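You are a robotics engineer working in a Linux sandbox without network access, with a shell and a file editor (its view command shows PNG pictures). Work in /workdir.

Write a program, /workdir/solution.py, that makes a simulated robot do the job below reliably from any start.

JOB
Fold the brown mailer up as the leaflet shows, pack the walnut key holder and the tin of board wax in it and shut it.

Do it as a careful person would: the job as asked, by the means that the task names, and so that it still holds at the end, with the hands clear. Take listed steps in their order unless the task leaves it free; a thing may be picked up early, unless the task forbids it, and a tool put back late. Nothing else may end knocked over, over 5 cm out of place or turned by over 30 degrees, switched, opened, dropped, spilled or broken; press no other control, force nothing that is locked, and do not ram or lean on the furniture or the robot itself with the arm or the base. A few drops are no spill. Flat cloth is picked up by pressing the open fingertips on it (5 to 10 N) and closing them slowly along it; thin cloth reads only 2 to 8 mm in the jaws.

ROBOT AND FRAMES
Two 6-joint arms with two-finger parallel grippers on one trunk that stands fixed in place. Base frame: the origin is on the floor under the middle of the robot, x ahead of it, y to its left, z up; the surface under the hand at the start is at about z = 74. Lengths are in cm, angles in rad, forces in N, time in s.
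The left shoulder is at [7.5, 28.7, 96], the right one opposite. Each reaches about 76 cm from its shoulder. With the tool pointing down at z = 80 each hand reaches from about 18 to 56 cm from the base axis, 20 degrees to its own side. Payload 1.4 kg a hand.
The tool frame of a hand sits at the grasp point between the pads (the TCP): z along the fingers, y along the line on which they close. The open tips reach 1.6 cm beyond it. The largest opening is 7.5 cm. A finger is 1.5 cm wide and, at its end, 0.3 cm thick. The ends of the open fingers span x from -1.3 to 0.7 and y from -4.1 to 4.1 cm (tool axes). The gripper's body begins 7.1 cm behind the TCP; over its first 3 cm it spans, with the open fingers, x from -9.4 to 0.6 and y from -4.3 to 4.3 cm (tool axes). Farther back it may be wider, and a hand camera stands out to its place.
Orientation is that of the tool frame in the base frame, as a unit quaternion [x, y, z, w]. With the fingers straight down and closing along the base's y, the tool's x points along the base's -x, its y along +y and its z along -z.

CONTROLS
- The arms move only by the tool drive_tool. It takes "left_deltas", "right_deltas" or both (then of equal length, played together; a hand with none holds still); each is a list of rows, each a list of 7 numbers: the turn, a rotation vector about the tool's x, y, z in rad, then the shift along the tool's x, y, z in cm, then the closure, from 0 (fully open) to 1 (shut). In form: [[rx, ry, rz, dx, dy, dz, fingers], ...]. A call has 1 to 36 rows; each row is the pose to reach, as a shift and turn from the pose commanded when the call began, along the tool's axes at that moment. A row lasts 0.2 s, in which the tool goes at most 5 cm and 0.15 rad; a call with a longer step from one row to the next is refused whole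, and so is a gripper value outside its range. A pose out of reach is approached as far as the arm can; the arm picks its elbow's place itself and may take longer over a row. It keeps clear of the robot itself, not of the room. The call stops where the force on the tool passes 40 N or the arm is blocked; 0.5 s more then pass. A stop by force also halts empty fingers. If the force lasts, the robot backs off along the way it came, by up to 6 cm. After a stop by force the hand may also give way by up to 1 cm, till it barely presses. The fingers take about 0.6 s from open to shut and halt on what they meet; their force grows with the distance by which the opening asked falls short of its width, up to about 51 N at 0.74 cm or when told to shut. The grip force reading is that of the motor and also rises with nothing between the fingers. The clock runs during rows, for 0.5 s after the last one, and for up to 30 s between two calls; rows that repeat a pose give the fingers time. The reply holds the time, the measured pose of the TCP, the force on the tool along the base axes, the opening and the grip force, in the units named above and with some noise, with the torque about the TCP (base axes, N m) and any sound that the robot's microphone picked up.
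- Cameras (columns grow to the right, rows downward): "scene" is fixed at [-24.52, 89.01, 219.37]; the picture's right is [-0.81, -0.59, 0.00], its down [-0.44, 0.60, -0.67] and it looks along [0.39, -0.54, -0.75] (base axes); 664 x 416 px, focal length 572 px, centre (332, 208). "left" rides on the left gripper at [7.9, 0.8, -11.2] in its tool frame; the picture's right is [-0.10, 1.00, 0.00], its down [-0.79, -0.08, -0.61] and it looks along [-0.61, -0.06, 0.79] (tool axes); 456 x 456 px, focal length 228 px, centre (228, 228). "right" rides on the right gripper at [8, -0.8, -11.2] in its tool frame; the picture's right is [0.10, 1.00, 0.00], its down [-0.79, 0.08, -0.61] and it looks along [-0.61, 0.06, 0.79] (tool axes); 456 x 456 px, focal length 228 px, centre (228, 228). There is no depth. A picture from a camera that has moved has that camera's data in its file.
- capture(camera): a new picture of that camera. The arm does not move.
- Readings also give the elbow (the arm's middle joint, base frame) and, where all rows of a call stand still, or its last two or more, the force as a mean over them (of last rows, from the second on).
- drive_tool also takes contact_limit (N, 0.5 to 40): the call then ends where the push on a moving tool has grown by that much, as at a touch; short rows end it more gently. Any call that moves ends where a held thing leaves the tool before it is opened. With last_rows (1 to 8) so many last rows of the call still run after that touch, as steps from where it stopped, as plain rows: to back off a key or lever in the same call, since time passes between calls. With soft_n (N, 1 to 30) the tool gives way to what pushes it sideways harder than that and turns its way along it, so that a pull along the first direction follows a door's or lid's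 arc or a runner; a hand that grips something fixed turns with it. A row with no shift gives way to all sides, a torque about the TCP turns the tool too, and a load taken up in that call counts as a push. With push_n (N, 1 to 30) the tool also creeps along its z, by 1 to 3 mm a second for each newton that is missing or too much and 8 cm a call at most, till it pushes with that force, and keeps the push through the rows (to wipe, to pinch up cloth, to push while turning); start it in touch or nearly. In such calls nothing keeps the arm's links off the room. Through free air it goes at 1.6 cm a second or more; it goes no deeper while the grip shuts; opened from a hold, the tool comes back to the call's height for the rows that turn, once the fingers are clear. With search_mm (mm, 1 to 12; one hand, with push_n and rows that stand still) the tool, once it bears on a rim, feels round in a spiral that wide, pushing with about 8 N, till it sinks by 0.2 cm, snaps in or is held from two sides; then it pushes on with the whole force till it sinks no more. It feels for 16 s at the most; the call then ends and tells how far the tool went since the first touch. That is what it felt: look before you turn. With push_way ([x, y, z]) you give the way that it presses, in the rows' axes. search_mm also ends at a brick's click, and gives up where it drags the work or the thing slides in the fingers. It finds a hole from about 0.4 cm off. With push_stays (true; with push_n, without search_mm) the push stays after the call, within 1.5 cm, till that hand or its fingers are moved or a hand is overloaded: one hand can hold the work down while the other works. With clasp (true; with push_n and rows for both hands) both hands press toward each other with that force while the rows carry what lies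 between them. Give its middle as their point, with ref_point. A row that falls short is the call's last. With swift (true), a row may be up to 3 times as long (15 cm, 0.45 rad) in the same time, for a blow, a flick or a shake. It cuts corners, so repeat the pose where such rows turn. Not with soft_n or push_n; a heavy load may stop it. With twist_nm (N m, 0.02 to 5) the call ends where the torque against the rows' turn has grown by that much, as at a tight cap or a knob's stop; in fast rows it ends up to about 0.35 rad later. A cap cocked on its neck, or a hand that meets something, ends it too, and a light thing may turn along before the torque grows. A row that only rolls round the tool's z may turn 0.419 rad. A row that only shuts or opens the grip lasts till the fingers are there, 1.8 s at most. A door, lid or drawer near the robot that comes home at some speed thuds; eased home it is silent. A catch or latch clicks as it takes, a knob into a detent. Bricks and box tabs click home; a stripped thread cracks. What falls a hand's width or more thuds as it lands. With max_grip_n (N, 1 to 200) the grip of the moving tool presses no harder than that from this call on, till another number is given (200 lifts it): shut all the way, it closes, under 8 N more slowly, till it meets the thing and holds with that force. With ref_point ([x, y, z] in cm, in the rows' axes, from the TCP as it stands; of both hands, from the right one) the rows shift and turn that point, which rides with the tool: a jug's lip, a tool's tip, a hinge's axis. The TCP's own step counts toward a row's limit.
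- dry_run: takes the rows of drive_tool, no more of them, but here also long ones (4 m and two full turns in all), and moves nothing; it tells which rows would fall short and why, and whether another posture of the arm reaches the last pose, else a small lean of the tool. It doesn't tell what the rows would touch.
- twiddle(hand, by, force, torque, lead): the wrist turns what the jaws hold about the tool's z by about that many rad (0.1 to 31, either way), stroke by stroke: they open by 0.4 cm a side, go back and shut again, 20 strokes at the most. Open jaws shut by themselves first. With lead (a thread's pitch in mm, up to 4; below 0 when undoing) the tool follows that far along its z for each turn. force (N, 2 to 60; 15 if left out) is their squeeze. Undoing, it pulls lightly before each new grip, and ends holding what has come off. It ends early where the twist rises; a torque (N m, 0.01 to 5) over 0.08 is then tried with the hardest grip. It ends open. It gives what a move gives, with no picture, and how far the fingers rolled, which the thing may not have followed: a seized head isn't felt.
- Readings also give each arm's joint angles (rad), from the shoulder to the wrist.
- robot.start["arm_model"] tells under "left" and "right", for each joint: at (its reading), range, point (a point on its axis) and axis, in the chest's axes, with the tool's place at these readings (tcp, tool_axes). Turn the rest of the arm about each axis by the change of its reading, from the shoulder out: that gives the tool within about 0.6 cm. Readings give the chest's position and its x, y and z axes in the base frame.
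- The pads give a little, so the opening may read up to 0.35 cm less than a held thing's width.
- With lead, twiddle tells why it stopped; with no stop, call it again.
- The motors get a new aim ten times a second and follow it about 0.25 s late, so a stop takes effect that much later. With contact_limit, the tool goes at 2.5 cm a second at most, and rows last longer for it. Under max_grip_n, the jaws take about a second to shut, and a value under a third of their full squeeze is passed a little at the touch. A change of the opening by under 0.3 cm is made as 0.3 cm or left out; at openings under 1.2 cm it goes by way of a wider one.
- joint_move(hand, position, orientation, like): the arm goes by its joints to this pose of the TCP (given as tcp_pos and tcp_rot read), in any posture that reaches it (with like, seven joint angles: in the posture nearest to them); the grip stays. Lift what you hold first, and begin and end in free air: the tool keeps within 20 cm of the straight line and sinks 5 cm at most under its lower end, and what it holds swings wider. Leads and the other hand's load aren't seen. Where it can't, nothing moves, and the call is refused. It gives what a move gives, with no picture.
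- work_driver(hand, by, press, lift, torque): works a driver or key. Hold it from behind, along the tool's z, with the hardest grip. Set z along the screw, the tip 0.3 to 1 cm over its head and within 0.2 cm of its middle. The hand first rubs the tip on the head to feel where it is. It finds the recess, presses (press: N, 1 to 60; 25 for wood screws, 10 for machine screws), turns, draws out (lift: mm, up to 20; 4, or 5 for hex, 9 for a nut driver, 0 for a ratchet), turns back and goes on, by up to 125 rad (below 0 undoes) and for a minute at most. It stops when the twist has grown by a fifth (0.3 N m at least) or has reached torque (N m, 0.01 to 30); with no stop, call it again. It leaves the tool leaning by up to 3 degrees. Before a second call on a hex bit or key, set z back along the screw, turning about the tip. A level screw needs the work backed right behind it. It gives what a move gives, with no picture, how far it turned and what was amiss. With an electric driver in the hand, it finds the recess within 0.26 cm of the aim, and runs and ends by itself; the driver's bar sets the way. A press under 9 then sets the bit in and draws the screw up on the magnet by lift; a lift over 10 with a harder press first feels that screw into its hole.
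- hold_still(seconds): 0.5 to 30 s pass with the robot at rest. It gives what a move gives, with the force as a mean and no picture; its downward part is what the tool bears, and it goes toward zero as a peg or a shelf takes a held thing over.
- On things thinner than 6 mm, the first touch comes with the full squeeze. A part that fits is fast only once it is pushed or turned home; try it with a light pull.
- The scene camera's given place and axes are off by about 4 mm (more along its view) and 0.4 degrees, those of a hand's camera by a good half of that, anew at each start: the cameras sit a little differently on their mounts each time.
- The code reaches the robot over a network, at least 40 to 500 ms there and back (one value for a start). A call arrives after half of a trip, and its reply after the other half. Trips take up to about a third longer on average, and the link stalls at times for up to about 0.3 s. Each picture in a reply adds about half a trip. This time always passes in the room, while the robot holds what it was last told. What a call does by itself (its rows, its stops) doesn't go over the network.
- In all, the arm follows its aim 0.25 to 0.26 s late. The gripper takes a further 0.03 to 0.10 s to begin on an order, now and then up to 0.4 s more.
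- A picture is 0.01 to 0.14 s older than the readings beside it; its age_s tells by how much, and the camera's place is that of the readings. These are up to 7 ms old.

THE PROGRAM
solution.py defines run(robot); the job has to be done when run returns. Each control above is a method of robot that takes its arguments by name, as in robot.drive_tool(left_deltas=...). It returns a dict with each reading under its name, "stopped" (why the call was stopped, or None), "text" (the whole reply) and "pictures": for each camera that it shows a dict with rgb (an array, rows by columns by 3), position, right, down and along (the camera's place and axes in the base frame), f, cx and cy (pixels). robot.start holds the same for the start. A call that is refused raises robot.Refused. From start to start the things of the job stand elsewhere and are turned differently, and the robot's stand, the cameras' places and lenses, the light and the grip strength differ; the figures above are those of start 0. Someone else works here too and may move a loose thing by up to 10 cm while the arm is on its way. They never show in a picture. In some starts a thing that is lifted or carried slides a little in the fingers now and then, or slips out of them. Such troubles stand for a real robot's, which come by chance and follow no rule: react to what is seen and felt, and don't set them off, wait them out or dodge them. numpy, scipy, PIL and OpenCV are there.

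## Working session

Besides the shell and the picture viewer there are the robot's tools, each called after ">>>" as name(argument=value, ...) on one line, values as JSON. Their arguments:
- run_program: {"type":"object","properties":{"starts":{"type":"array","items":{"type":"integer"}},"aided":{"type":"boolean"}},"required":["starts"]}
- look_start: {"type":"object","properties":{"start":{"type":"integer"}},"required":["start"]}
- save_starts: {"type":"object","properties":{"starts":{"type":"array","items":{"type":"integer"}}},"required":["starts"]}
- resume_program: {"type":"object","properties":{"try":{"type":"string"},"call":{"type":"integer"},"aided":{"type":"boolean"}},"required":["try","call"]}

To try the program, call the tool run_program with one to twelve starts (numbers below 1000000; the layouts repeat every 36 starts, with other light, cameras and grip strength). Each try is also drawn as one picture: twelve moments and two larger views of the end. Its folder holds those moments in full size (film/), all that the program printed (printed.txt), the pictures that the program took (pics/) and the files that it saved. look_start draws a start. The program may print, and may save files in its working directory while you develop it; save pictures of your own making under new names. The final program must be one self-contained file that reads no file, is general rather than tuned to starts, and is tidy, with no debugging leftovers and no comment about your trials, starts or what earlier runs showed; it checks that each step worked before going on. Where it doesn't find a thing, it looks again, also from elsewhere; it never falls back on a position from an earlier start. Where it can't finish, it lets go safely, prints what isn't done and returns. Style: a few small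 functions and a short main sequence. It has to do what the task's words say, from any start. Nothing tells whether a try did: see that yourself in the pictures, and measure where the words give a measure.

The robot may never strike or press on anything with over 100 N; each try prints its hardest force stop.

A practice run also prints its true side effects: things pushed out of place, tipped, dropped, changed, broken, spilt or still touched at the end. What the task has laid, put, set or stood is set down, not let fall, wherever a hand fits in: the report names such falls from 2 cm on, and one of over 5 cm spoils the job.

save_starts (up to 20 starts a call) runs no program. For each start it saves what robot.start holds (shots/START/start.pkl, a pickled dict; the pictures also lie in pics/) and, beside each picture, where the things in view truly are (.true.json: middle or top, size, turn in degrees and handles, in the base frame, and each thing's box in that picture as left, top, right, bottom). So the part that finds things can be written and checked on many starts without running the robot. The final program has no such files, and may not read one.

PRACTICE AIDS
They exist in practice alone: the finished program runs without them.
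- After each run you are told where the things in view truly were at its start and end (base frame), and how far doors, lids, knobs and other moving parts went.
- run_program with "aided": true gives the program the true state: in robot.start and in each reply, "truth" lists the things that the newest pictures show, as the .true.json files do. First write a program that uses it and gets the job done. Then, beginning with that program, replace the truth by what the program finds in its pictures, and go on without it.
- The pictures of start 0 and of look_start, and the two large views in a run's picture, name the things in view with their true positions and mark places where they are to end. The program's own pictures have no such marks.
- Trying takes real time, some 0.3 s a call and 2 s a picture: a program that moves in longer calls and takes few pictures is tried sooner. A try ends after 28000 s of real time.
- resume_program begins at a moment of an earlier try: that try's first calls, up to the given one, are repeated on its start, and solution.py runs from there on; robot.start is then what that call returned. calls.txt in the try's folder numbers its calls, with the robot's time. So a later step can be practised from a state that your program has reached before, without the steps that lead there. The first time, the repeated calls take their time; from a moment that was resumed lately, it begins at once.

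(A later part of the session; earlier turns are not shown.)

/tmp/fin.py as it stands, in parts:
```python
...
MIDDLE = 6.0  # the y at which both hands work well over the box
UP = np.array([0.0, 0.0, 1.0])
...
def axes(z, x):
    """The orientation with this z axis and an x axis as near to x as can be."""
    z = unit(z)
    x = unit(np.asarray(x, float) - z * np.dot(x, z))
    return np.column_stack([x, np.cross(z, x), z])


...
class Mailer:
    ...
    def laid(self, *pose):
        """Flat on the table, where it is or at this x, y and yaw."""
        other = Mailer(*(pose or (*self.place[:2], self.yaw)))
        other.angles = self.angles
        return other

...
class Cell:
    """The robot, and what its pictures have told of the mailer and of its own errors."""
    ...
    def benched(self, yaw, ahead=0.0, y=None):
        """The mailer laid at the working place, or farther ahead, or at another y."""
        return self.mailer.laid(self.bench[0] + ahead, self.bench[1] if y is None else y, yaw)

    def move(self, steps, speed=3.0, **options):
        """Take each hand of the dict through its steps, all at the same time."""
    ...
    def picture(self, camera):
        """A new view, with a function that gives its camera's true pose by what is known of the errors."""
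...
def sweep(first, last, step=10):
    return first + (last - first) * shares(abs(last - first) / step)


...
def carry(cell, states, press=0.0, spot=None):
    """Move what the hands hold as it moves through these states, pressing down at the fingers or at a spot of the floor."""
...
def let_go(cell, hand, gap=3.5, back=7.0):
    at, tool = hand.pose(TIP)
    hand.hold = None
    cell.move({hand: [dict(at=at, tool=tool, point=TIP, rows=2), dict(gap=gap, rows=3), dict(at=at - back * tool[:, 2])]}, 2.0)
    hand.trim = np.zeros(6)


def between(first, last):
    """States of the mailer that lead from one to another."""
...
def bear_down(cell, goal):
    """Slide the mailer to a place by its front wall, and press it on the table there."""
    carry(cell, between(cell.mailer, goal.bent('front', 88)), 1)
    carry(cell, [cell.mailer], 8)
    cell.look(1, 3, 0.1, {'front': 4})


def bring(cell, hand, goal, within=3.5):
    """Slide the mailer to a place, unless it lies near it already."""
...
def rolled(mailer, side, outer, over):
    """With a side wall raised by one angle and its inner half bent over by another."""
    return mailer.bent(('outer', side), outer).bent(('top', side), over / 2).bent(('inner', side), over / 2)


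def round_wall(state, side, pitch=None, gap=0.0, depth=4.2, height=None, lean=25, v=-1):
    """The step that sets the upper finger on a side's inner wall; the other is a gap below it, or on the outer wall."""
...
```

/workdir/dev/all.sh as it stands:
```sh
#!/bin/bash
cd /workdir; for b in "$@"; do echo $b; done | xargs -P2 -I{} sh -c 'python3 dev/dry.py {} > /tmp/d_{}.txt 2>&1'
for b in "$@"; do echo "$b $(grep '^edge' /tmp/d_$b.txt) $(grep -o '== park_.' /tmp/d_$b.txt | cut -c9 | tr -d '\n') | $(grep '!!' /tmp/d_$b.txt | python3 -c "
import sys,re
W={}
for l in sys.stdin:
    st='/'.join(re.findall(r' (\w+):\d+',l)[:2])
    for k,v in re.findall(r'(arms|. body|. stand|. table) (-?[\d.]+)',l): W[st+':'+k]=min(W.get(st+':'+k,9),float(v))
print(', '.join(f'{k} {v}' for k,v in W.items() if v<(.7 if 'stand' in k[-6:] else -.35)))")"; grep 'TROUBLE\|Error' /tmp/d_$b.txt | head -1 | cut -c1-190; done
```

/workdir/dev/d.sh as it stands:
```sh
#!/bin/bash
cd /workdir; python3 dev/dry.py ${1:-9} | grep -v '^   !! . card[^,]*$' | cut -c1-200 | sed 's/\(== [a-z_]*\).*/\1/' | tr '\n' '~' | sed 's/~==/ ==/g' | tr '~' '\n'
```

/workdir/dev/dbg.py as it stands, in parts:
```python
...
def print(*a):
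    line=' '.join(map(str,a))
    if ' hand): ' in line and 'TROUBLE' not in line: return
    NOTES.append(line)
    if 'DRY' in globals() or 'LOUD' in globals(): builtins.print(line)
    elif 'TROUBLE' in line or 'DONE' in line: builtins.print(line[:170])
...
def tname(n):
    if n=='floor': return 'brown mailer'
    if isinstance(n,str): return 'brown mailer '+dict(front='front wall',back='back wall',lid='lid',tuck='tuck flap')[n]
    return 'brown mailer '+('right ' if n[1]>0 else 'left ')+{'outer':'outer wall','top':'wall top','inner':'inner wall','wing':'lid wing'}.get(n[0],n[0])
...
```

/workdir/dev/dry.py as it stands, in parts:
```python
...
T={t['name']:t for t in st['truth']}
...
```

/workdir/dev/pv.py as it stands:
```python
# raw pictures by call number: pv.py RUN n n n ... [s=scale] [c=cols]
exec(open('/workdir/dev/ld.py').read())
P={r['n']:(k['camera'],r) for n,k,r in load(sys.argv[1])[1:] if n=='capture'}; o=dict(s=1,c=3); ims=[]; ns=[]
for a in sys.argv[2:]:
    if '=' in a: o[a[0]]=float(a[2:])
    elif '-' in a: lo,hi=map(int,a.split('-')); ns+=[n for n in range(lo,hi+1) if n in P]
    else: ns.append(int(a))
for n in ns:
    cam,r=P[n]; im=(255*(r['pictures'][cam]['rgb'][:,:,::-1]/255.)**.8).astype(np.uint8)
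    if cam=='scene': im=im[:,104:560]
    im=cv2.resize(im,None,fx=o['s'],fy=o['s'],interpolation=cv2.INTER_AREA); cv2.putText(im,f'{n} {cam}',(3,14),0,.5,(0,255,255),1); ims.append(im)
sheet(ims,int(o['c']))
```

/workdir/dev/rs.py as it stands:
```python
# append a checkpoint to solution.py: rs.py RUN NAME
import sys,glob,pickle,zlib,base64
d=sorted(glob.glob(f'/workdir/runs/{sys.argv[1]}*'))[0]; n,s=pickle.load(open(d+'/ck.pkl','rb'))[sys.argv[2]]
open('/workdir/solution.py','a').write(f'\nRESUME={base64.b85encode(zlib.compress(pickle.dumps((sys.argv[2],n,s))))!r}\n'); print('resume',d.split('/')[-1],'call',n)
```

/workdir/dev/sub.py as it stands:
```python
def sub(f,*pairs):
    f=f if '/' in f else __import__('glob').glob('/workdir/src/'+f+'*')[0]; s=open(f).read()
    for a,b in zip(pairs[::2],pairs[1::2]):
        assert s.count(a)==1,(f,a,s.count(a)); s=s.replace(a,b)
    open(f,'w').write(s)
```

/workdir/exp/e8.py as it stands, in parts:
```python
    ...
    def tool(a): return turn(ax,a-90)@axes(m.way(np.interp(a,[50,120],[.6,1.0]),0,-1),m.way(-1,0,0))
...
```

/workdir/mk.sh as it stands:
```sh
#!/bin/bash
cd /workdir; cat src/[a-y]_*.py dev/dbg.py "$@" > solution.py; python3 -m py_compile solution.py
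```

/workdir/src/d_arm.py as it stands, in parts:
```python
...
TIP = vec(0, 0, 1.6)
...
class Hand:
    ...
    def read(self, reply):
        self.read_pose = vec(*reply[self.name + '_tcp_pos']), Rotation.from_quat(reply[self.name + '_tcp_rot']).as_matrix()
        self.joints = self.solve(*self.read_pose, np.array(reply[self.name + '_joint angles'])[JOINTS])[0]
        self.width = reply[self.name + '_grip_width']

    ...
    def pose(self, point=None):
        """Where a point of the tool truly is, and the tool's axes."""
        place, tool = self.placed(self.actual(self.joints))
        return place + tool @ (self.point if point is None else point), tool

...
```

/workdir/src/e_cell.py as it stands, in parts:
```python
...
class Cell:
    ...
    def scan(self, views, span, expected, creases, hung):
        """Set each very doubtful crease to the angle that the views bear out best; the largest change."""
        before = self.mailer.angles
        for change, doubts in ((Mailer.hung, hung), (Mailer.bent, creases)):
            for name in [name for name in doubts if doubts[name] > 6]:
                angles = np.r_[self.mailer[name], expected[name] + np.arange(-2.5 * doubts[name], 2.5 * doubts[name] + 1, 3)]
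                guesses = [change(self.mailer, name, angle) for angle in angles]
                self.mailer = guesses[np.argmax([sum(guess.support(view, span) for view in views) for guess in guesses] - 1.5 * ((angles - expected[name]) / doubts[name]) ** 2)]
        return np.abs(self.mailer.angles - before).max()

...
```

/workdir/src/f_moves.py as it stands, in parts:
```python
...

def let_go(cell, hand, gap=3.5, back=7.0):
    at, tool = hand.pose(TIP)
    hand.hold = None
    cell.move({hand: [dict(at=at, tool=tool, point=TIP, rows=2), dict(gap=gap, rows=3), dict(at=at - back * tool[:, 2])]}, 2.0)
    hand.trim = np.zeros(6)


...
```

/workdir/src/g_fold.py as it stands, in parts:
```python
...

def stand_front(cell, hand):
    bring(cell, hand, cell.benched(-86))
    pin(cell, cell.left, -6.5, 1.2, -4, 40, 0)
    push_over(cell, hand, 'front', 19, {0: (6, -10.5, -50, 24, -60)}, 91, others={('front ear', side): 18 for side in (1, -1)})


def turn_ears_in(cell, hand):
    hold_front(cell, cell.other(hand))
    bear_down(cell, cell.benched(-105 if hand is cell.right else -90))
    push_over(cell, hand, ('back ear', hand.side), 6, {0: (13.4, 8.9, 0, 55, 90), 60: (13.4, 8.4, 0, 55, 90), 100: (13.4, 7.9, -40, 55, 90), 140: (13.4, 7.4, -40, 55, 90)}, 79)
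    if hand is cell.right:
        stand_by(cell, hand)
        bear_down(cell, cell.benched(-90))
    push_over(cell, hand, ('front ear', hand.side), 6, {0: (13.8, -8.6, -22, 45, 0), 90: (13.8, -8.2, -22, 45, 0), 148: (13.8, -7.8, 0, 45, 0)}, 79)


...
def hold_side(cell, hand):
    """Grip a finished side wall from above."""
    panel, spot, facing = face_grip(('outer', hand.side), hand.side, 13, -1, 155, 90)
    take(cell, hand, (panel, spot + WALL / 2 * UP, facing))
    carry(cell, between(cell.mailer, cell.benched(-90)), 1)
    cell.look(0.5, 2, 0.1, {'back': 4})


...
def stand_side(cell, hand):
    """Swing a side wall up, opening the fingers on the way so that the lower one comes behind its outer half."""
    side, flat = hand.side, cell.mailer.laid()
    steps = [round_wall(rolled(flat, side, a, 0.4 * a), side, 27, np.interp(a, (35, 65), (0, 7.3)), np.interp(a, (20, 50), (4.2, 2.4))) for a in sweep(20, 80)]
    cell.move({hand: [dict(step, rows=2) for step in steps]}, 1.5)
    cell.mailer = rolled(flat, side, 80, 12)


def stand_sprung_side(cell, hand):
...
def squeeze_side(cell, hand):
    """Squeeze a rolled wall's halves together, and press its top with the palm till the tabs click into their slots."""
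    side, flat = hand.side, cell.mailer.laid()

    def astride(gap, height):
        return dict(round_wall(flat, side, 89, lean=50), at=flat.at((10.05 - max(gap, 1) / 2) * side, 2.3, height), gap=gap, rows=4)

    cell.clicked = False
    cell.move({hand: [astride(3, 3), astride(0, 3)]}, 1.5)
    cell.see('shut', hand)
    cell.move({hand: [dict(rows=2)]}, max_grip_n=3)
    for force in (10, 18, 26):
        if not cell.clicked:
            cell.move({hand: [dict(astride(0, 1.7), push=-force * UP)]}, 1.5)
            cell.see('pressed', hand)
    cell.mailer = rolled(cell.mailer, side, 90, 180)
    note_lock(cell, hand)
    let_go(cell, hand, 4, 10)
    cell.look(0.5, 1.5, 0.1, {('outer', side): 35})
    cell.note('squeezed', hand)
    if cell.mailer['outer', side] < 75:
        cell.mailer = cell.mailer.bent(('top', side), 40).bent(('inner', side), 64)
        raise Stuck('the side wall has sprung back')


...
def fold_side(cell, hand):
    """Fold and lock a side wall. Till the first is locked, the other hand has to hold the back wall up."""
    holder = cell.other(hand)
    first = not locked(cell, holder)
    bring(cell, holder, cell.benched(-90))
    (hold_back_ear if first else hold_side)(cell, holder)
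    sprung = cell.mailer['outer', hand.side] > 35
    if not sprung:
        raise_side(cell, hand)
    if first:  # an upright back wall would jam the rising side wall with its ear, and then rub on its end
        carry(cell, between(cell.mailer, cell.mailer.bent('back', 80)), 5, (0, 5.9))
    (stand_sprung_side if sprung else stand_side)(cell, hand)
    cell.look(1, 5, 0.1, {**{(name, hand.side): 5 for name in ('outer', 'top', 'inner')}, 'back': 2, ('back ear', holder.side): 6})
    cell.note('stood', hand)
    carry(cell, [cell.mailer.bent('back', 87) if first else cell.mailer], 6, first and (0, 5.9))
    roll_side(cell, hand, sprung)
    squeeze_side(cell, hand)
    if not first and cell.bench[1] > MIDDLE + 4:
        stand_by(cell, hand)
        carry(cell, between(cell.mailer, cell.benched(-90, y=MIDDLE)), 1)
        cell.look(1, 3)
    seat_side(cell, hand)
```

```bash
cd /workdir && cat dev/nt.sh; dev/nt.sh 106_start26 270 425 200; echo; dev/nt.sh 106_start2 230 332 200; echo; dev/nt.sh 106_start6 262 320 200
```

```text
#!/bin/bash
# nt.sh RUN lo hi : notes between calls
awk -F'[][]' -v lo=$2 -v hi=$3 '/^\[/{n=$2} n>=lo && n<=hi' $(ls -d /workdir/runs/$1* | head -1)/notes.txt | cut -c1-${4:-230}
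[278] squeezed: [39.8  7.   0.3] -85 t1 true [40.2  6.7  0.1] -85 t0 q[138  39] Rfe=75/77 Lfe=80/90 Lbe=76/87 Lo=176/90 Lt=90/70 Li=90/109 | tip [-9.7 -5.5  8.2] F [-1. -4.  5.] w 3.98
[286] TROUBLE left hand out of reach, approached as far as the arm can: row 11 (row 11: the arm would meet the robot's body; short by 0.4 cm and 0.017 rad) ['fold_side:1366', 'seat_side:1328', 'move:6
[293] == fold_side_l: [40.   6.6  0.1] -86 t1 true [40.2  6.7  0.1] -85 t0 q[382  57] back=81/88 Rfe=75/77 Rbe=89/76 Lfe=81/84 Lbe=76/82 Lo=108/51 Lt=96/52 Li=156/60
[311] stood: [42.4  3.9  0.2] -86 t1 true [42.6  4.   0.3] -87 t1 q[269  47] back=81/82 Rfe=78/76 Lfe=79/84 Lbe=75/94 Lo=85/55 Lt=52/83 Li=52/29 | tip [-11.4  -2.8   9.4] F [ 10.   7. -13.] w 7.43
[316] TROUBLE stopped in row 6 (left hand): the arm was blocked; the commanded pose is now the measured one ['fold_side:1361', 'squeeze_side:1311', 'move:654']
[324] == fold_side_l: [44.3  6.1  0.1] -101 t0 true [44.5  6.4  0.1] -101 t0 q[450  13] back=79/82 Rfe=78/76 Rbe=88/76 Lfe=80/86 Lbe=75/81 Lo=40/40 Lt=15/46 Li=56/23
[356] stood: [41.6  8.3  0.1] -93 t0 true [41.8  8.4  0.2] -94 t0 q[156  12] back=81/81 Rfe=76/76 Lfe=80/87 Lbe=75/86 Lo=79/77 Li=52/35 | tip [-8.9 -1.1  6.6] F [ 3.  1. -1.] w 7.5
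   SOUND 361 heard: click, click
[364] squeezed: [42.   8.1  0.2] -94 t0 true [42.1  8.2  0.2] -94 t1 q[165   7] Rfe=76/76 | tip [-9.6 -5.9  8.7] F [-1. -9. 10.] w 4.05
[373] == fold_side_l: [43.2  8.4  0.1] -101 t0 true [43.4  8.8  0.1] -100 t0 q[408  17] Rfe=76/76 Rbe=88/76 Lw=-9/-1
[402] tilted: [40.2  8.2  1.8] -91 t10 true [40.4  8.2  1.7] -90 t9 q[131  32] Rfe=76/76 Rbe=88/76 Lw=-8/-1
[406] raised: [40.3  7.9  0.3] -90 t1 true [40.5  8.   0.3] -90 t1 q[98 20] Rfe=76/76 Rbe=88/76 Lw=-8/-1 | tip [20.2 -1.   3.4] F [-1.  0. -0.] w 0.0
[410] stood: [40.6  8.6  0.2] -89 t1 true [40.8  8.8  0.1] -89 t0 q[274  98] Rfe=77/77 Rbe=88/76 Ro=82/8 Rt=7/52 Ri=7/1 Lw=-8/-1 | tip [14.7 -0.4  4.4] F [-10.   2.  -2.] w 7.29
[421] squeezed: [40.8  9.8  0.2] -87 t1 true [41.  10.1  0.2] -87 t0 q[357  56] Rfe=77/77 Rbe=88/76 Rt=92/54 Ri=91/1 | tip [13.7 -7.2  7. ] F [ 0. -1.  2.] w 4.01
[421] TROUBLE the side wall has sprung back ['fold_side:1361', 'squeeze_side:1320']

[232] raised: [40.9  8.5  0.3] -91 t1 true [41.   8.8  0.3] -92 t1 q[103  10] front=86/86 Rfe=76/75 Lfe=76/76 Lbe=81/81 | tip [-20.2  -1.3   3.7] F [ 2.  1. -0.] w 0.0
[237] stood: [39.2  6.8  0.3] -80 t1 true [39.1  7.2  0.3] -80 t1 q[400  33] front=84/86 back=80/80 Rfe=75/75 Rbe=91/99 Lfe=76/87 Lo=78/77 | tip [-13.4   3.3   5.3] F [ 2.  1. -1.] w 7.28
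   SOUND 242 heard: click, click
[243] TROUBLE left hand out of reach, approached as far as the arm can: row 9 (row 9: the arm would meet the robot's body; short by 0.4 cm and 0.0 rad) ['fold_side:1361', 'squeeze_side:1315', 'let_go:
[250] == fold_side_l: [40.1  7.5  0.1] -85 t0 true [40.1  8.   0.1] -84 t0 q[371  25] front=84/86 back=87/80 Rfe=75/75 Rbe=91/99 Lt=90/80 Li=90/99
[266] tilted: [40.   8.   1.6] -90 t10 true [39.9  8.4  1.7] -90 t9 q[397  37] Rfe=75/75 Rbe=91/74 Lt=90/81 Li=90/100
[270] raised: [39.8  7.8  0.3] -90 t1 true [39.9  8.2  0.3] -90 t1 q[95 23] Rfe=75/75 Rbe=91/74 Ro=17/16 Lt=90/81 Li=90/100 | tip [20.3 -1.1  3.5] F [-2.  1. -2.] w 0.0
[274] stood: [40.1  8.6  0.1] -89 t1 true [40.1  9.1  0.1] -88 t0 q[253 107] Rfe=77/75 Rbe=92/74 Ro=82/7 Rt=7/46 Lt=90/81 Li=90/100 | tip [14.8 -0.7  4.3] F [-12.   3.  -2.] w 7.3
[284] squeezed: [40.7  9.7  0.2] -86 t1 true [40.7 10.2  0.2] -86 t0 q[108  33] Rfe=76/75 Rbe=92/74 Ro=176/4 Rt=90/54 Ri=90/1 Lt=90/81 Li=90/99 | tip [13.5 -7.4  7.3] F [ 0. -2.  3.] w 4.03
[293] TROUBLE the tabs do not click home ['fold_side:1366', 'seat_side:1333']
[300] == fold_side_r: [40.7  9.6  0.1] -86 t0 true [40.9 10.   0.1] -86 t0 q[592 173] Rfe=77/75 Rbe=92/74 Ro=239/4 Rt=70/54 Ri=54/1 Lt=90/81 Li=90/99
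[318] stood: [40.1  8.5  0.1] -90 t0 true [40.1  8.8  0.3] -89 t1 q[327  97] Rfe=75/78 Rbe=92/74 Ro=83/3 Rt=51/43 Ri=51/-2 Lt=90/79 Li=90/101 | tip [ 8.8 -1.4  6.6] F [ 3. -1.  3.] w 7.5
[329] squeezed: [40.2  8.8  0.2] -88 t1 true [40.3  9.3  0.1] -88 t0 q[312 112] Rfe=76/75 Rbe=90/58 Rt=90/43 Ri=90/-1 Lt=90/79 Li=90/101 | tip [10.  -6.1  7.8] F [ 1. -2.  3.] w 3.99
[329] TROUBLE the side wall has sprung back ['fold_side:1361', 'squeeze_side:1320']

[267] tilted: [39.6 18.3  1.8] -90 t10 true [40.1 18.2  1.8] -90 t9 q[142   3] Rfe=84/83 Rbe=90/78
[271] raised: [39.6 18.   0.4] -90 t1 true [40.1 18.1  0.4] -90 t1 q[102  20] Rfe=84/83 Rbe=90/78 | tip [20.5 -1.4  3.3] F [-1.  0. -1.] w 0.0
[274] stood: [39.8 18.2  0.2] -90 t1 true [40.2 18.1  0.3] -90 t1 q[107  17] Ro=86/85 | tip [12.2 -1.1  5.6] F [-3.  1. -2.] w 7.28
[285] squeezed: [40.1 18.9  0.1] -89 t0 true [40.4 19.   0.1] -89 t0 q[290  72] Rfe=88/85 Rbe=90/85 Ro=45/50 Rt=89/57 Ri=87/51 | tip [ 9.5 -6.1  8.5] F [ 1. -1.  2.] w 3.95
[285] TROUBLE the side wall has sprung back ['fold_side:1361', 'squeeze_side:1320']
[291] == fold_side_r: [40.2 19.1  0. ] -89 t1 true [40.7 19.1  0.1] -89 t0 q[353  54] Rfe=88/85 Rbe=90/85 Ro=48/50 Rt=49/57 Ri=59/51
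[306] stood: [40.1 18.3  0.1] -89 t0 true [40.7 18.4  0.2] -89 t0 q[116  17] Ro=82/71 | tip [ 9.1 -0.9  6.1] F [-3.  1. -2.] w 7.47
   SOUND 311 heard: click, click
[314] squeezed: [40.4 18.9  0.1] -88 t0 true [40.9 18.9  0.1] -88 t0 q[144   1] Rt=90/83 Ri=90/96 | tip [ 9.3 -6.2  8. ] F [ 1. -1.  2.] w 3.95
```

```bash
cd /workdir && for d in runs/0[6-9]* runs/10*; do [ -f $d/notes.txt ] && awk -v d=${d#runs/} '/fold_side_l/{s=1} s&&/tilted/{match($0,/Rfe=[0-9\/]*/); a=substr($0,RSTART,RLENGTH); match($0,/Rbe=[0-9\/]*/); b=substr($0,RSTART,RLENGTH); t=1} t&&/stood|squeezed|TROUBLE/{match($0,/Ro=[0-9\/]*/); o=substr($0,RSTART,RLENGTH); match($0,/F \[.*\]/); print d,a,b,$2,o,substr($0,RSTART,RLENGTH); exit}' $d/notes.txt; done; for r in 106_start26 106_start2 106_start6 106_start10 106_start13 106_start33; do echo $r $(grep -h "rest:\|== turn" runs/$r/notes.txt | sed 's/.*q\[[^]]*\]//' | grep -o "[RL][fb]e=[0-9/]*" | awk -F= '{if(l[$1]!=$2)printf "%s ",$0; l[$1]=$2}'); done
```

```text
076_start21 Rfe=80/80 Rbe=88/79 TROUBLE  
076_start33 Rfe=78/78 Rbe=88/77 TROUBLE  
077_start6 Rfe=84/84 Rbe=88/80 TROUBLE  
090_start1 Rfe=78/78 Rbe=88/74 squeezed:  F [ 0. -1.  4.]
090_start21 Rfe=79/82 Rbe=88/80 squeezed:  F [ 0. -1.  3.]
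090_start6 Rfe=83/82 Rbe=88/79 squeezed:  F [ 0. -1.  3.]
094_start13 Rfe=79/82 Rbe=88/73 squeezed:  F [ 0. -0.  4.]
094_start26  Rbe=89/81 squeezed:  F [ 0. -0.  2.]
094_start27 Rfe=76/81 Rbe=88/76 squeezed:  F [-0. -0.  2.]
094_start33 Rfe=80/79 Rbe=88/78 squeezed:  F [ 0. -1.  4.]
099_start10   squeezed:  F [ 0. -1.  2.]
106_start10 Rfe=74/75 Rbe=92/78 stood: Ro=84/84 F [-4.  2. -0.]
106_start13 Rfe=82/82 Rbe=94/79 stood: Ro=84/85 F [-4.  1. -1.]
106_start2 Rfe=75/75 Rbe=91/74 stood: Ro=82/7 F [-12.   3.  -2.]
106_start26 Rfe=76/76 Rbe=88/76 stood: Ro=82/8 F [-10.   2.  -2.]
106_start33 Rfe=75/77 Rbe=89/81 stood: Ro=84/86 F [-4.  2. -1.]
106_start6 Rfe=84/83 Rbe=90/78 stood: Ro=86/85 F [-3.  1. -2.]
106_start26 Lbe=68/72 Lbe=79/81 Lfe=73/79 Lfe=80/79 Lbe=76/81 Rbe=73/76 Rfe=77/77 Rbe=72/76 Rfe=74/77
106_start2 Lbe=64/71 Lbe=78/81 Lfe=75/76 Lfe=76/76 Lbe=82/81 Rbe=73/74 Lbe=81/81 Rfe=73/75 Rfe=76/75 Rbe=74/74
106_start6 Lbe=68/75 Lbe=82/83 Lfe=75/82 Lfe=82/82 Lbe=84/83 Rbe=73/78 Lbe=83/83 Rfe=76/83 Rfe=84/83 Rbe=74/78
106_start10 Lbe=66/69 Lbe=79/78 Lfe=74/77 Lfe=77/77 Rbe=23/24 Lfe=76/77 Lbe=78/78 Rbe=75/78 Rfe=76/75 Rbe=72/78
106_start13 Lbe=76/76 Lfe=79/83 Lfe=83/83 Rbe=75/79 Lbe=76/75 Rfe=80/82 Rfe=82/82
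106_start33 Lbe=66/69 Lbe=80/81 Lfe=71/78 Lbe=81/81 Rbe=25/25 Lbe=80/81 Rbe=81/81 Rfe=78/77 Lbe=80/80 Rfe=76/77
```

```bash
cd /workdir && grep -h TROUBLE runs/106_start{33,13,26,2}/notes.txt | grep body | sed 's/left hand out of reach, approached as far as the arm can//' | cut -c1-260; cat dev/lg.py | cut -c1-260; python3 dev/lg.py 106_start6 274 286 | cut -c1-220; python3 dev/lg.py 106_start26 270 287 | cut -c1-220
```

```text
[231] TROUBLE : row 12 (row 12: the arm would meet the robot's body; short by 1.1 cm and 0.0 rad) ['fold_side:1361', 'squeeze_side:1315', 'let_go:918', 'move:658']
[248] TROUBLE : row 11 (row 11: the arm would meet the robot's body; short by 0.6 cm and 0.0 rad) ['fold_side:1361', 'squeeze_side:1315', 'let_go:918', 'move:658']
[286] TROUBLE : row 11 (row 11: the arm would meet the robot's body; short by 0.4 cm and 0.017 rad) ['fold_side:1366', 'seat_side:1328', 'move:658']
[243] TROUBLE : row 9 (row 9: the arm would meet the robot's body; short by 0.4 cm and 0.0 rad) ['fold_side:1361', 'squeeze_side:1315', 'let_go:918', 'move:658']
# python3 dev/lg.py RUN lo hi : readings by call
exec(open('/workdir/dev/ld.py').read())
L=load(sys.argv[1]); lo,hi=int(sys.argv[2]),int(sys.argv[3])
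for n,k,r in L[1:]:
    if r and lo<=r['n']<=hi and n!='capture':
        for h in('left','right'):
            if h+'_deltas' in k: print(r['n'],h[0],len(k[h+'_deltas']),np.array(r[h+'_tcp_pos']),'F',np.array(r[h+'_wrist_force']),'w',r[h+'_grip_width'],r[h+'_grip_force'],(r['stopped'] or '')[:40],[l for l in r['text'].split('\n') if 'sound' in l.lower() or 
275 l 3 [38.81 27.75 79.2 ] F [-4.  -0.1  6.5] w 0.88 58.2  []
276 r 34 [38.4   9.09 77.1 ] F [-4.4 -3.2  1.8] w 3.45 0.4  []
277 r 15 [41.21  9.26 78.54] F [-1.   0.7  2. ] w 1.6 57.7  []
278 r 4 [41.22  9.23 78.46] F [ 0.7  3.7 -0.6] w 1.65 6.5  []
279 r 6 [41.11  9.25 77.29] F [-0.7  0.5 11.4] w 1.85 6.6  []
280 r 6 [40.99  9.17 76.57] F [-0.5  1.1 17.9] w 1.95 4.2  []
281 r 6 [40.99  9.17 76.57] F [-1.   0.2 17.3] w 1.95 4.1  []
282 r 14 [33.84  8.74 83.75] F [ 1.4  2.2 -0.2] w 3.95 0.0  []
286 l 3 [39.24 28.54 79.33] F [-1.  -0.5  0.6] w 0.88 58.1  []
270 l 35 [37.38 15.64 76.8 ] F [ 0.6 -0.3  3.4] w 3.45 0.5  []
271 l 15 [40.24 16.56 77.68] F [ 0.6 -2.4 -0.5] w 0.99 56.6  []
272 l 4 [40.24 16.6  77.68] F [ 0.4 -2.1 -2.3] w 1.04 6.5  []
273 l 6 [40.07 16.63 76.53] F [-3.4  0.7 20.7] w 1.09 3.9  []
274 l 6 [39.45 16.85 75.94] F [-2.2  0.5 26.4] w 1.05 3.5  []
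275 l 6 [39.45 16.85 75.94] F [-1.3  1.  24.6] w 1.05 3.4  []
276 l 14 [32.6  16.41 83.19] F [ 0.9 -0.1 -0.9] w 3.98 0.0  []
279 l 16 [37.95 16.18 82.48] F [0.1 0.1 1. ] w 0.0 0.1  []
280 l 18 [36.75 16.14 79.78] F [-2.3 -1.  24.7] w 0.0 0.0  []
281 l 10 [38.17 16.07 86.96] F [ 0.7  0.2 -1.1] w 0.0 0.0  []
282 l 7 [40.13 16.27 82.63] F [0.7 0.2 0.9] w 0.0 0.2  []
283 l 18 [39.   16.22 80.13] F [-0.1 -0.3 24.9] w 0.0 0.0  []
284 l 10 [40.32 16.18 87.04] F [ 0.   0.4 -2.2] w 0.0 0.1  []
285 l 7 [37.43 15.85 82.46] F [0.5 0.4 2.2] w 0.0 0.0  []
286 l 18 [36.52 15.92 80.13] F [-3.8 -0.8 29.8] w 0.0 0.1  []
287 r 4 [42.86 -1.83 79.32] F [-2.8 -3.2 -0.4] w 0.2 57.1  []
```

```bash
cd /workdir && cat exp/m3.py | cut -c1-330; dev/nt.sh 106_start26 236 278 200; python3 dev/pv.py 106_start26 277 278 s=1 c=2
```

```text
LOUD=True
def peek(c,tag,h,cams=None):
    [c.picture(n) for n in(h.name,c.other(h).name,'scene')]; T=c.robot.T; g=lambda n:T[tname(n)]['now']; m=c.mailer.laid(); s=h.side; at,tool=h.pose(TIP); o,t,i=g(('outer',s)),g(('top',s)),g(('inner',s)); S=lambda a:np.sin(np.radians(a))
    b=T['brown mailer']; print(c.robot.n,tag,'o %.1f t %.1f i %.1f f %.1f b %.1f fe %.0f be %.0f w %.0f u %.2f'%(o,t,i,g('front'),g('back'),g(('front ear',s)),g(('back ear',s)),g(('wing',s)),9.82+6.3*S(90-o)-.67*S(t+o-90)+6.4*S(o+t+i-270)),'gap',h.width,[r for n,k,r in c.robot.L if n=='drive_tool'][-1][h.name+'_grip_force'],'tip
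Cell.see=peek
UNTIL='fold_side_r'
def work(cell): attempt(cell,*next(steps_left(cell)))
[236] rest: [40.6  8.1  0.2] -90 t0 true [40.8  8.2  0.2] -90 t0 q[260  15] back=66/65 Rfe=77/77 Rbe=72/76 Lfe=80/79 Lbe=76/81
[242] == turn_ears_in_r: [40.5  8.   0.2] -90 t0 true [40.9  8.2  0.1] -90 t0 q[467  25] back=65/65 Rfe=74/77 Rbe=72/76 Lfe=80/79 Lbe=76/81
[259] tilted: [41.1  8.2  1.8] -93 t9 true [41.4  8.3  1.7] -93 t9 q[380  53] front=86/86 Rfe=77/77 Lfe=79/79 Lbe=77/81
[263] raised: [40.9  8.3  0.4] -92 t1 true [41.3  8.4  0.3] -92 t1 q[105  29] front=87/86 Rfe=74/77 Lfe=81/79 Lbe=76/82 | tip [-20.2  -1.3   3.4] F [ 0. -1.  1.] w 0.0
[268] stood: [39.8  7.3  0.4] -85 t1 true [40.1  7.3  0.3] -85 t1 q[237  44] front=85/84 back=80/80 Rfe=75/77 Rbe=89/95 Lfe=80/88 Lbe=77/87 Lo=81/79 | tip [-13.    1.6   5.2] F [ 2.  1. -1.] w 7.28
[278] squeezed: [39.8  7.   0.3] -85 t1 true [40.2  6.7  0.1] -85 t0 q[138  39] Rfe=75/77 Lfe=80/90 Lbe=76/87 Lo=176/90 Lt=90/70 Li=90/109 | tip [-9.7 -5.5  8.2] F [-1. -4.  5.] w 3.98
```

View /workdir/view/a.png

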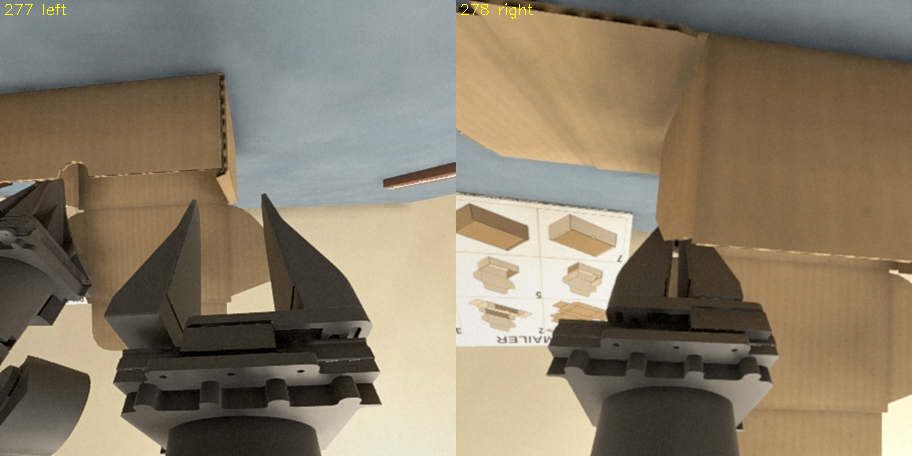

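```bash
cd /workdir && cat > /tmp/e.py <<'E'
exec(open('dev/sub.py').read())
sub('g_', "140: (13.4, 7.4, -40, 55, 90)}, 79)", "140: (13.4, 7.4, -40, 55, 90)}, 83)", "148: (13.8, -7.8, 0, 45, 0)}, 79)", "148: (13.8, -7.8, 0, 45, 0)}, 83)",
 """    \"\"\"Swing a side wall up, opening the fingers on the way so that the lower one comes behind its outer half.\"\"\"
    side, flat = hand.side, cell.mailer.laid()
    steps = [round_wall(rolled(flat, side, a, 0.4 * a), side, 27, np.interp(a, (35, 65), (0, 7.3)), np.interp(a, (20, 50), (4.2, 2.4))) for a in sweep(20, 80)]
    cell.move({hand: [dict(step, rows=2) for step in steps]}, 1.5)
""", """    \"\"\"Swing a side wall up, opening the fingers on the way so that the lower one comes behind its outer half.

    While the wall shoves the ears aside they push close to its top crease, which else would give way.\"\"\"
    side, flat = hand.side, cell.mailer.laid()
    way = (20, 0, 2.5, 14), (24, 0, 0.8, 12), (32, 0, 0.6, 12), (40, 0, 0.8, 12), (50, 3.3, 2.2, 20), (60, 6, 2.4, 25), (70, 7.3, 2.4, 25), (80, 7.3, 2.4, 25)
    cell.move({hand: [dict(round_wall(rolled(flat, side, a, 0.4 * a), side, 27, gap, depth, lean=lean), rows=2) for a, gap, depth, lean in way]}, 1.5)
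""",
 "    let_go(cell, hand, 4, 10)\n", "    let_go(cell, hand, 4, 4, 5)\n",
 "def stand_front(cell, hand):\n", "def stand_front(cell, hand):\n    cell.bench[0] = max(cell.bench[0], 41.5)  # the mailer is shorter now, and the wrists need room before the trunk\n")
sub('f_', "def let_go(cell, hand, gap=3.5, back=7.0):", "def let_go(cell, hand, gap=3.5, back=7.0, rise=0.0):", "dict(at=at - back * tool[:, 2])]}, 2.0)", "dict(at=at - back * tool[:, 2] + rise * UP)]}, 2.0)")
sub('e_', "                guesses = [change(self.mailer, name, angle) for angle in angles]\n", "                angles = angles.clip(None, 95 if name[0] == 'outer' else 180)\n                guesses = [change(self.mailer, name, angle) for angle in angles]\n")
E
python3 /tmp/e.py && ./mk.sh exp/g1.py && dev/d.sh 26 | grep -v 'joint 0.6  ' | tail -14; dev/all.sh 2 5 6 10 33 13
```

```text
== survey
edge 27 bench [40.  8.] == park_r
   !! arms -0.1  fold_front:1118 unpin:1050 == fold_front_l == fold_back_l
   !! arms 0.2  stand_front:1182 push_over:985
   !! arms 0.2  stand_front:1182 push_over:987 == stand_front_r
   !! l table 0.5 , l card 0.7 fing:Li fold_side:1357 raise_side:1259
   !! l table 0.1 , l card -1.6 palm:Li fold_side:1365 squeeze_side:1315
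   !! l table 0.1 , l card 0.3 palm:Lt fold_side:1365 squeeze_side:1319 let_go:919 == fold_side_l == fold_side_r == pack_l == pack_r
   !! r joint 0.6 , r card -0.7 fing:tuck fold_wing:1516
DONE
dry time 670 s, 187 pictures
2 edge 17 bench [40. 18.] l | 
5 edge 17 bench [40. 16.] lr | shut_lid/stop_behind:r stand 0.4, shut_lid:r stand 0.2, shut_lid/stand_by:r stand 0.1
6 edge 17 bench [40. 18.] r | 
10 edge 32 bench [42.5  8. ] l | 
33 edge 17 bench [40. 16.] l | 
13 edge 17 bench [40.  8.] l | 
```

```bash
cd /workdir && cat > /tmp/e.py <<'E'
exec(open('dev/sub.py').read())
sub('g_', "    cell.bench[0] = max(cell.bench[0], 41.5)  # the mailer is shorter now, and the wrists need room before the trunk\n", "",
 "def turn_ears_in(cell, hand):", "def for_sides(cell, y=None):\n    \"\"\"The mailer laid so far out that a wrist has room between it and the trunk.\"\"\"\n    return cell.benched(-90, max(41.5 - cell.bench[0], 0), y)\n\n\ndef turn_ears_in(cell, hand):",
 "        bear_down(cell, cell.benched(-90))\n", "        bear_down(cell, for_sides(cell))\n",
 "carry(cell, between(cell.mailer, cell.benched(-90)), 1)", "carry(cell, between(cell.mailer, for_sides(cell)), 1)",
 "    bring(cell, holder, cell.benched(-90))\n", "    bring(cell, holder, for_sides(cell))\n",
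 "between(cell.mailer, cell.benched(-90, y=MIDDLE)), 1)", "between(cell.mailer, for_sides(cell, MIDDLE)), 1)")
E
python3 /tmp/e.py && ./mk.sh exp/g1.py && dev/all.sh 2 5 6 10 33 26; cat > exp/m4.py <<'E'
LOUD=True
def peek(c,tag,h,cams=None):
    [c.picture(n) for n in(h.name,'scene')]; T=c.robot.T; g=lambda n:T[tname(n)]['now']; m=c.mailer.laid(); s=h.side; at,tool=h.pose(TIP); o,t,i=g(('outer',s)),g(('top',s)),g(('inner',s)); S=lambda a:np.sin(np.radians(a))
    print(c.robot.n,tag,'o %.1f t %.1f i %.1f f %.1f b %.1f fe %.0f be %.0f u %.2f'%(o,t,i,g('front'),g('back'),g(('front ear',s)),g(('back ear',s)),9.82+6.3*S(90-o)-.67*S(t+o-90)+6.4*S(o+t+i-270)),'gap',h.width,'tip',(m.axes.T@(at-m.place)).round(1))
Cell.see=peek
_note=Cell.note
def quiet(c,tag,h=None):
    if tag in('stood','squeezed') or tag[0]=='=': _note(c,tag,h)
Cell.note=quiet
UNTIL='pack'
E
./mk.sh exp/m4.py && python3 dev/rs.py 106_start26 stand_front_r
```

```text
2 edge 17 bench [40. 18.] l | 
5 edge 17 bench [40. 16.] lr | 
6 edge 17 bench [40. 18.] r | 
10 edge 32 bench [42.5  8. ] l | 
33 edge 17 bench [40. 16.] l | 
26 edge 27 bench [40.  8.] r | 
resume 106_start26 call 173
```

>>> resume_program(try="106_start26", call=173, aided=true)

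```text
start 26: the program ran to its end; ended at 632 s after 170 calls; force stops 0; side effects: none; picture: runs/107_start26/film.png
truly, at the start (base frame, cm): brown mailer middle [46.7, 15.5, 74.1], turned -121.0 degrees; walnut key holder middle [58.9, 50.6, 74.9], turned -27.0 degrees; brown mailer inside top [47.1, 15.3, 74.3], turned -121.0 degrees; tin of board wax middle [54.7, -20.1, 74.9], turned 97.0 degrees; brown mailer left front ear middle [45.3, 30.5, 74.1], turned to -0.0 degrees (shut 90.0, open 0.0); brown mailer right inner wall middle [36.5, -1.6, 74.1], turned to 0.0 degrees (shut 90.0, open 0.0)
truly, at the end (base frame, cm): brown mailer middle [42.1, 8.7, 74.1], turned -87.0 degrees; walnut key holder middle [58.9, 50.6, 74.9], turned -27.0 degrees; brown mailer inside top [42.5, 8.7, 74.3], turned -87.0 degrees; tin of board wax middle [35.4, -34.0, 74.9], turned 137.0 degrees; brown mailer left lid wing middle [47.6, 20.1, 86.3], turned to -1.3 degrees (shut 90.0, open 0.0); brown mailer right lid wing middle [48.8, -2.0, 86.3], turned to 0.9 degrees (shut 90.0, open 0.0); brown mailer left wall top middle [41.6, 18.2, 80.4], turned to 92.6 degrees (shut 90.0, open 0.0); brown mailer right wall top middle [42.6, -0.8, 80.4], turned to 92.9 degrees (shut 90.0, open 0.0); brown mailer tuck flap middle [48.3, 9.1, 94.7], turned to 0.2 degrees (shut 90.0, open 0.0); brown mailer left outer wall middle [41.5, 18.6, 77.3], turned to 89.6 degrees (shut 90.0, open 0.0); brown mailer left inner wall middle [41.6, 17.8, 77.3], turned to 86.8 degrees (shut 90.0, open 0.0); brown mailer right outer wall middle [42.6, -1.1, 77.3], turned to 89.6 degrees (shut 90.0, open 0.0); brown mailer right inner wall middle [42.6, -0.4, 77.3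], turned to 86.5 degrees (shut 90.0, open 0.0); brown mailer lid middle [48.2, 9.1, 86.2], turned to -0.3 degrees (shut 90.0, open 0.0); brown mailer front wall middle [36.2, 8.4, 77.3], turned to 89.2 degrees (shut 90.0, open 0.0); brown mailer back wall middle [48.0, 9.1, 77.3], turned to 89.2 degrees (shut 90.0, open 0.0)
truly, parts that move: brown mailer left front ear turns from 90 (shut) to 0 (open) degrees: -0 at the start, -70.1 to 157.7 on the way, 89.5 at the end; brown mailer right inner wall turns from 90 (shut) to 0 (open) degrees: 0 at the start, -0.1 to 110.1 on the way, 86.5 at the end; brown mailer front wall turns from 90 (shut) to 0 (open) degrees: 0 at the start, 0 to 160 on the way, 89.2 at the end; brown mailer left outer wall turns from 90 (shut) to 0 (open) degrees: -0 at the start, -0 to 90.3 on the way, 89.6 at the end; brown mailer right outer wall turns from 90 (shut) to 0 (open) degrees: -0 at the start, -0 to 90.4 on the way, 89.6 at the end; brown mailer left wall top turns from 90 (shut) to 0 (open) degrees: 0 at the start, 0 to 98.2 on the way, 92.6 at the end; brown mailer right wall top turns from 90 (shut) to 0 (open) degrees: 0 at the start, -0.1 to 98.3 on the way, 92.9 at the end; brown mailer left inner wall turns from 90 (shut) to 0 (open) degrees: 0 at the start, 0 to 109.1 on the way, 86.8 at the end
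[207] == turn_ears_in_l: [40.   7.8  0.2] -90 t0 true [40.3  8.1  0.1] -90 t0 q[459  48] back=64/65 Rfe=-19/-38 Lfe=83/83
[247] == turn_ears_in_r: [42.2  7.9  0.2] -90 t0 true [42.6  8.   0.1] -90 t0 q[468  21] back=64/65 Rfe=79/82 Lfe=83/82 Lbe=86/86
[272] stood: [41.6  7.2  0.5] -87 t1 true [41.9  7.1  0.2] -87 t1 q[206  46] front=84/85 back=80/81 Rfe=79/82 Rbe=88/95 Lo=79/77 | tip [-13.2   1.6   5.3] F [ 2.  1. -1.] w 7.28
276 rolled o 89.1 t 98.2 i 62.6 f 86.1 b 88.2 fe 90 be 87 u 7.05 gap 3.47 tip [-7.6 -1.4  1.9]
279 shut o 89.9 t 71.1 i 62.6 f 86.1 b 88.2 fe 90 be 87 u 4.56 gap 0.87 tip [-8.9  1.9  2.8]
   SOUND 281 heard: click, click
283 pressed o 89.6 t 85.1 i 62.6 f 88.0 b 88.1 fe 90 be 87 u 5.74 gap 0.99 tip [-8.7  2.   2. ]
[286] squeezed: [41.5  6.7  0.5] -88 t0 true [41.7  6.6  0.2] -87 t0 q[80 17] Rfe=79/82 | tip [-9.2 -1.2  9.1] F [-0. -0. -0.] w 3.98
[295] == fold_side_l: [41.7  6.3  0.2] -90 t1 true [42.   6.7  0.1] -89 t0 q[412  25] Rfe=79/82
[317] stood: [41.5  7.9  0.4] -89 t0 true [41.9  8.   0.2] -89 t1 q[129  20] Rfe=79/89 Ro=82/85 | tip [12.3 -1.5  5.4] F [-4.  2. -1.] w 7.28
322 rolled o 89.1 t 98.2 i 62.7 f 88.3 b 88.7 fe 90 be 90 u 7.07 gap 3.38 tip [ 8.2 -1.9  1. ]
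325 shut o 89.9 t 70.0 i 110.1 f 86.8 b 86.9 fe 90 be 90 u 9.20 gap 0.83 tip [9.  1.5 2.4]
   SOUND 327 heard: click, click
329 pressed o 89.7 t 81.3 i 99.1 f 88.6 b 88.6 fe 90 be 90 u 9.20 gap 0.95 tip [8.8 1.5 1.4]
[332] squeezed: [41.6  8.5  0.4] -87 t1 true [42.1  8.7  0.1] -87 t0 q[157  19] Rt=90/81 Ri=90/98 | tip [10.  -2.3  7.9] F [ 0. -2.  4.] w 3.94
[343] == fold_side_r: [41.8  8.6  0.1] -87 t1 true [42.1  8.7  0.1] -87 t0 q[351  18]
```

```bash
cd /workdir && ./mk.sh exp/g1.py
```

```text
(no output)
```

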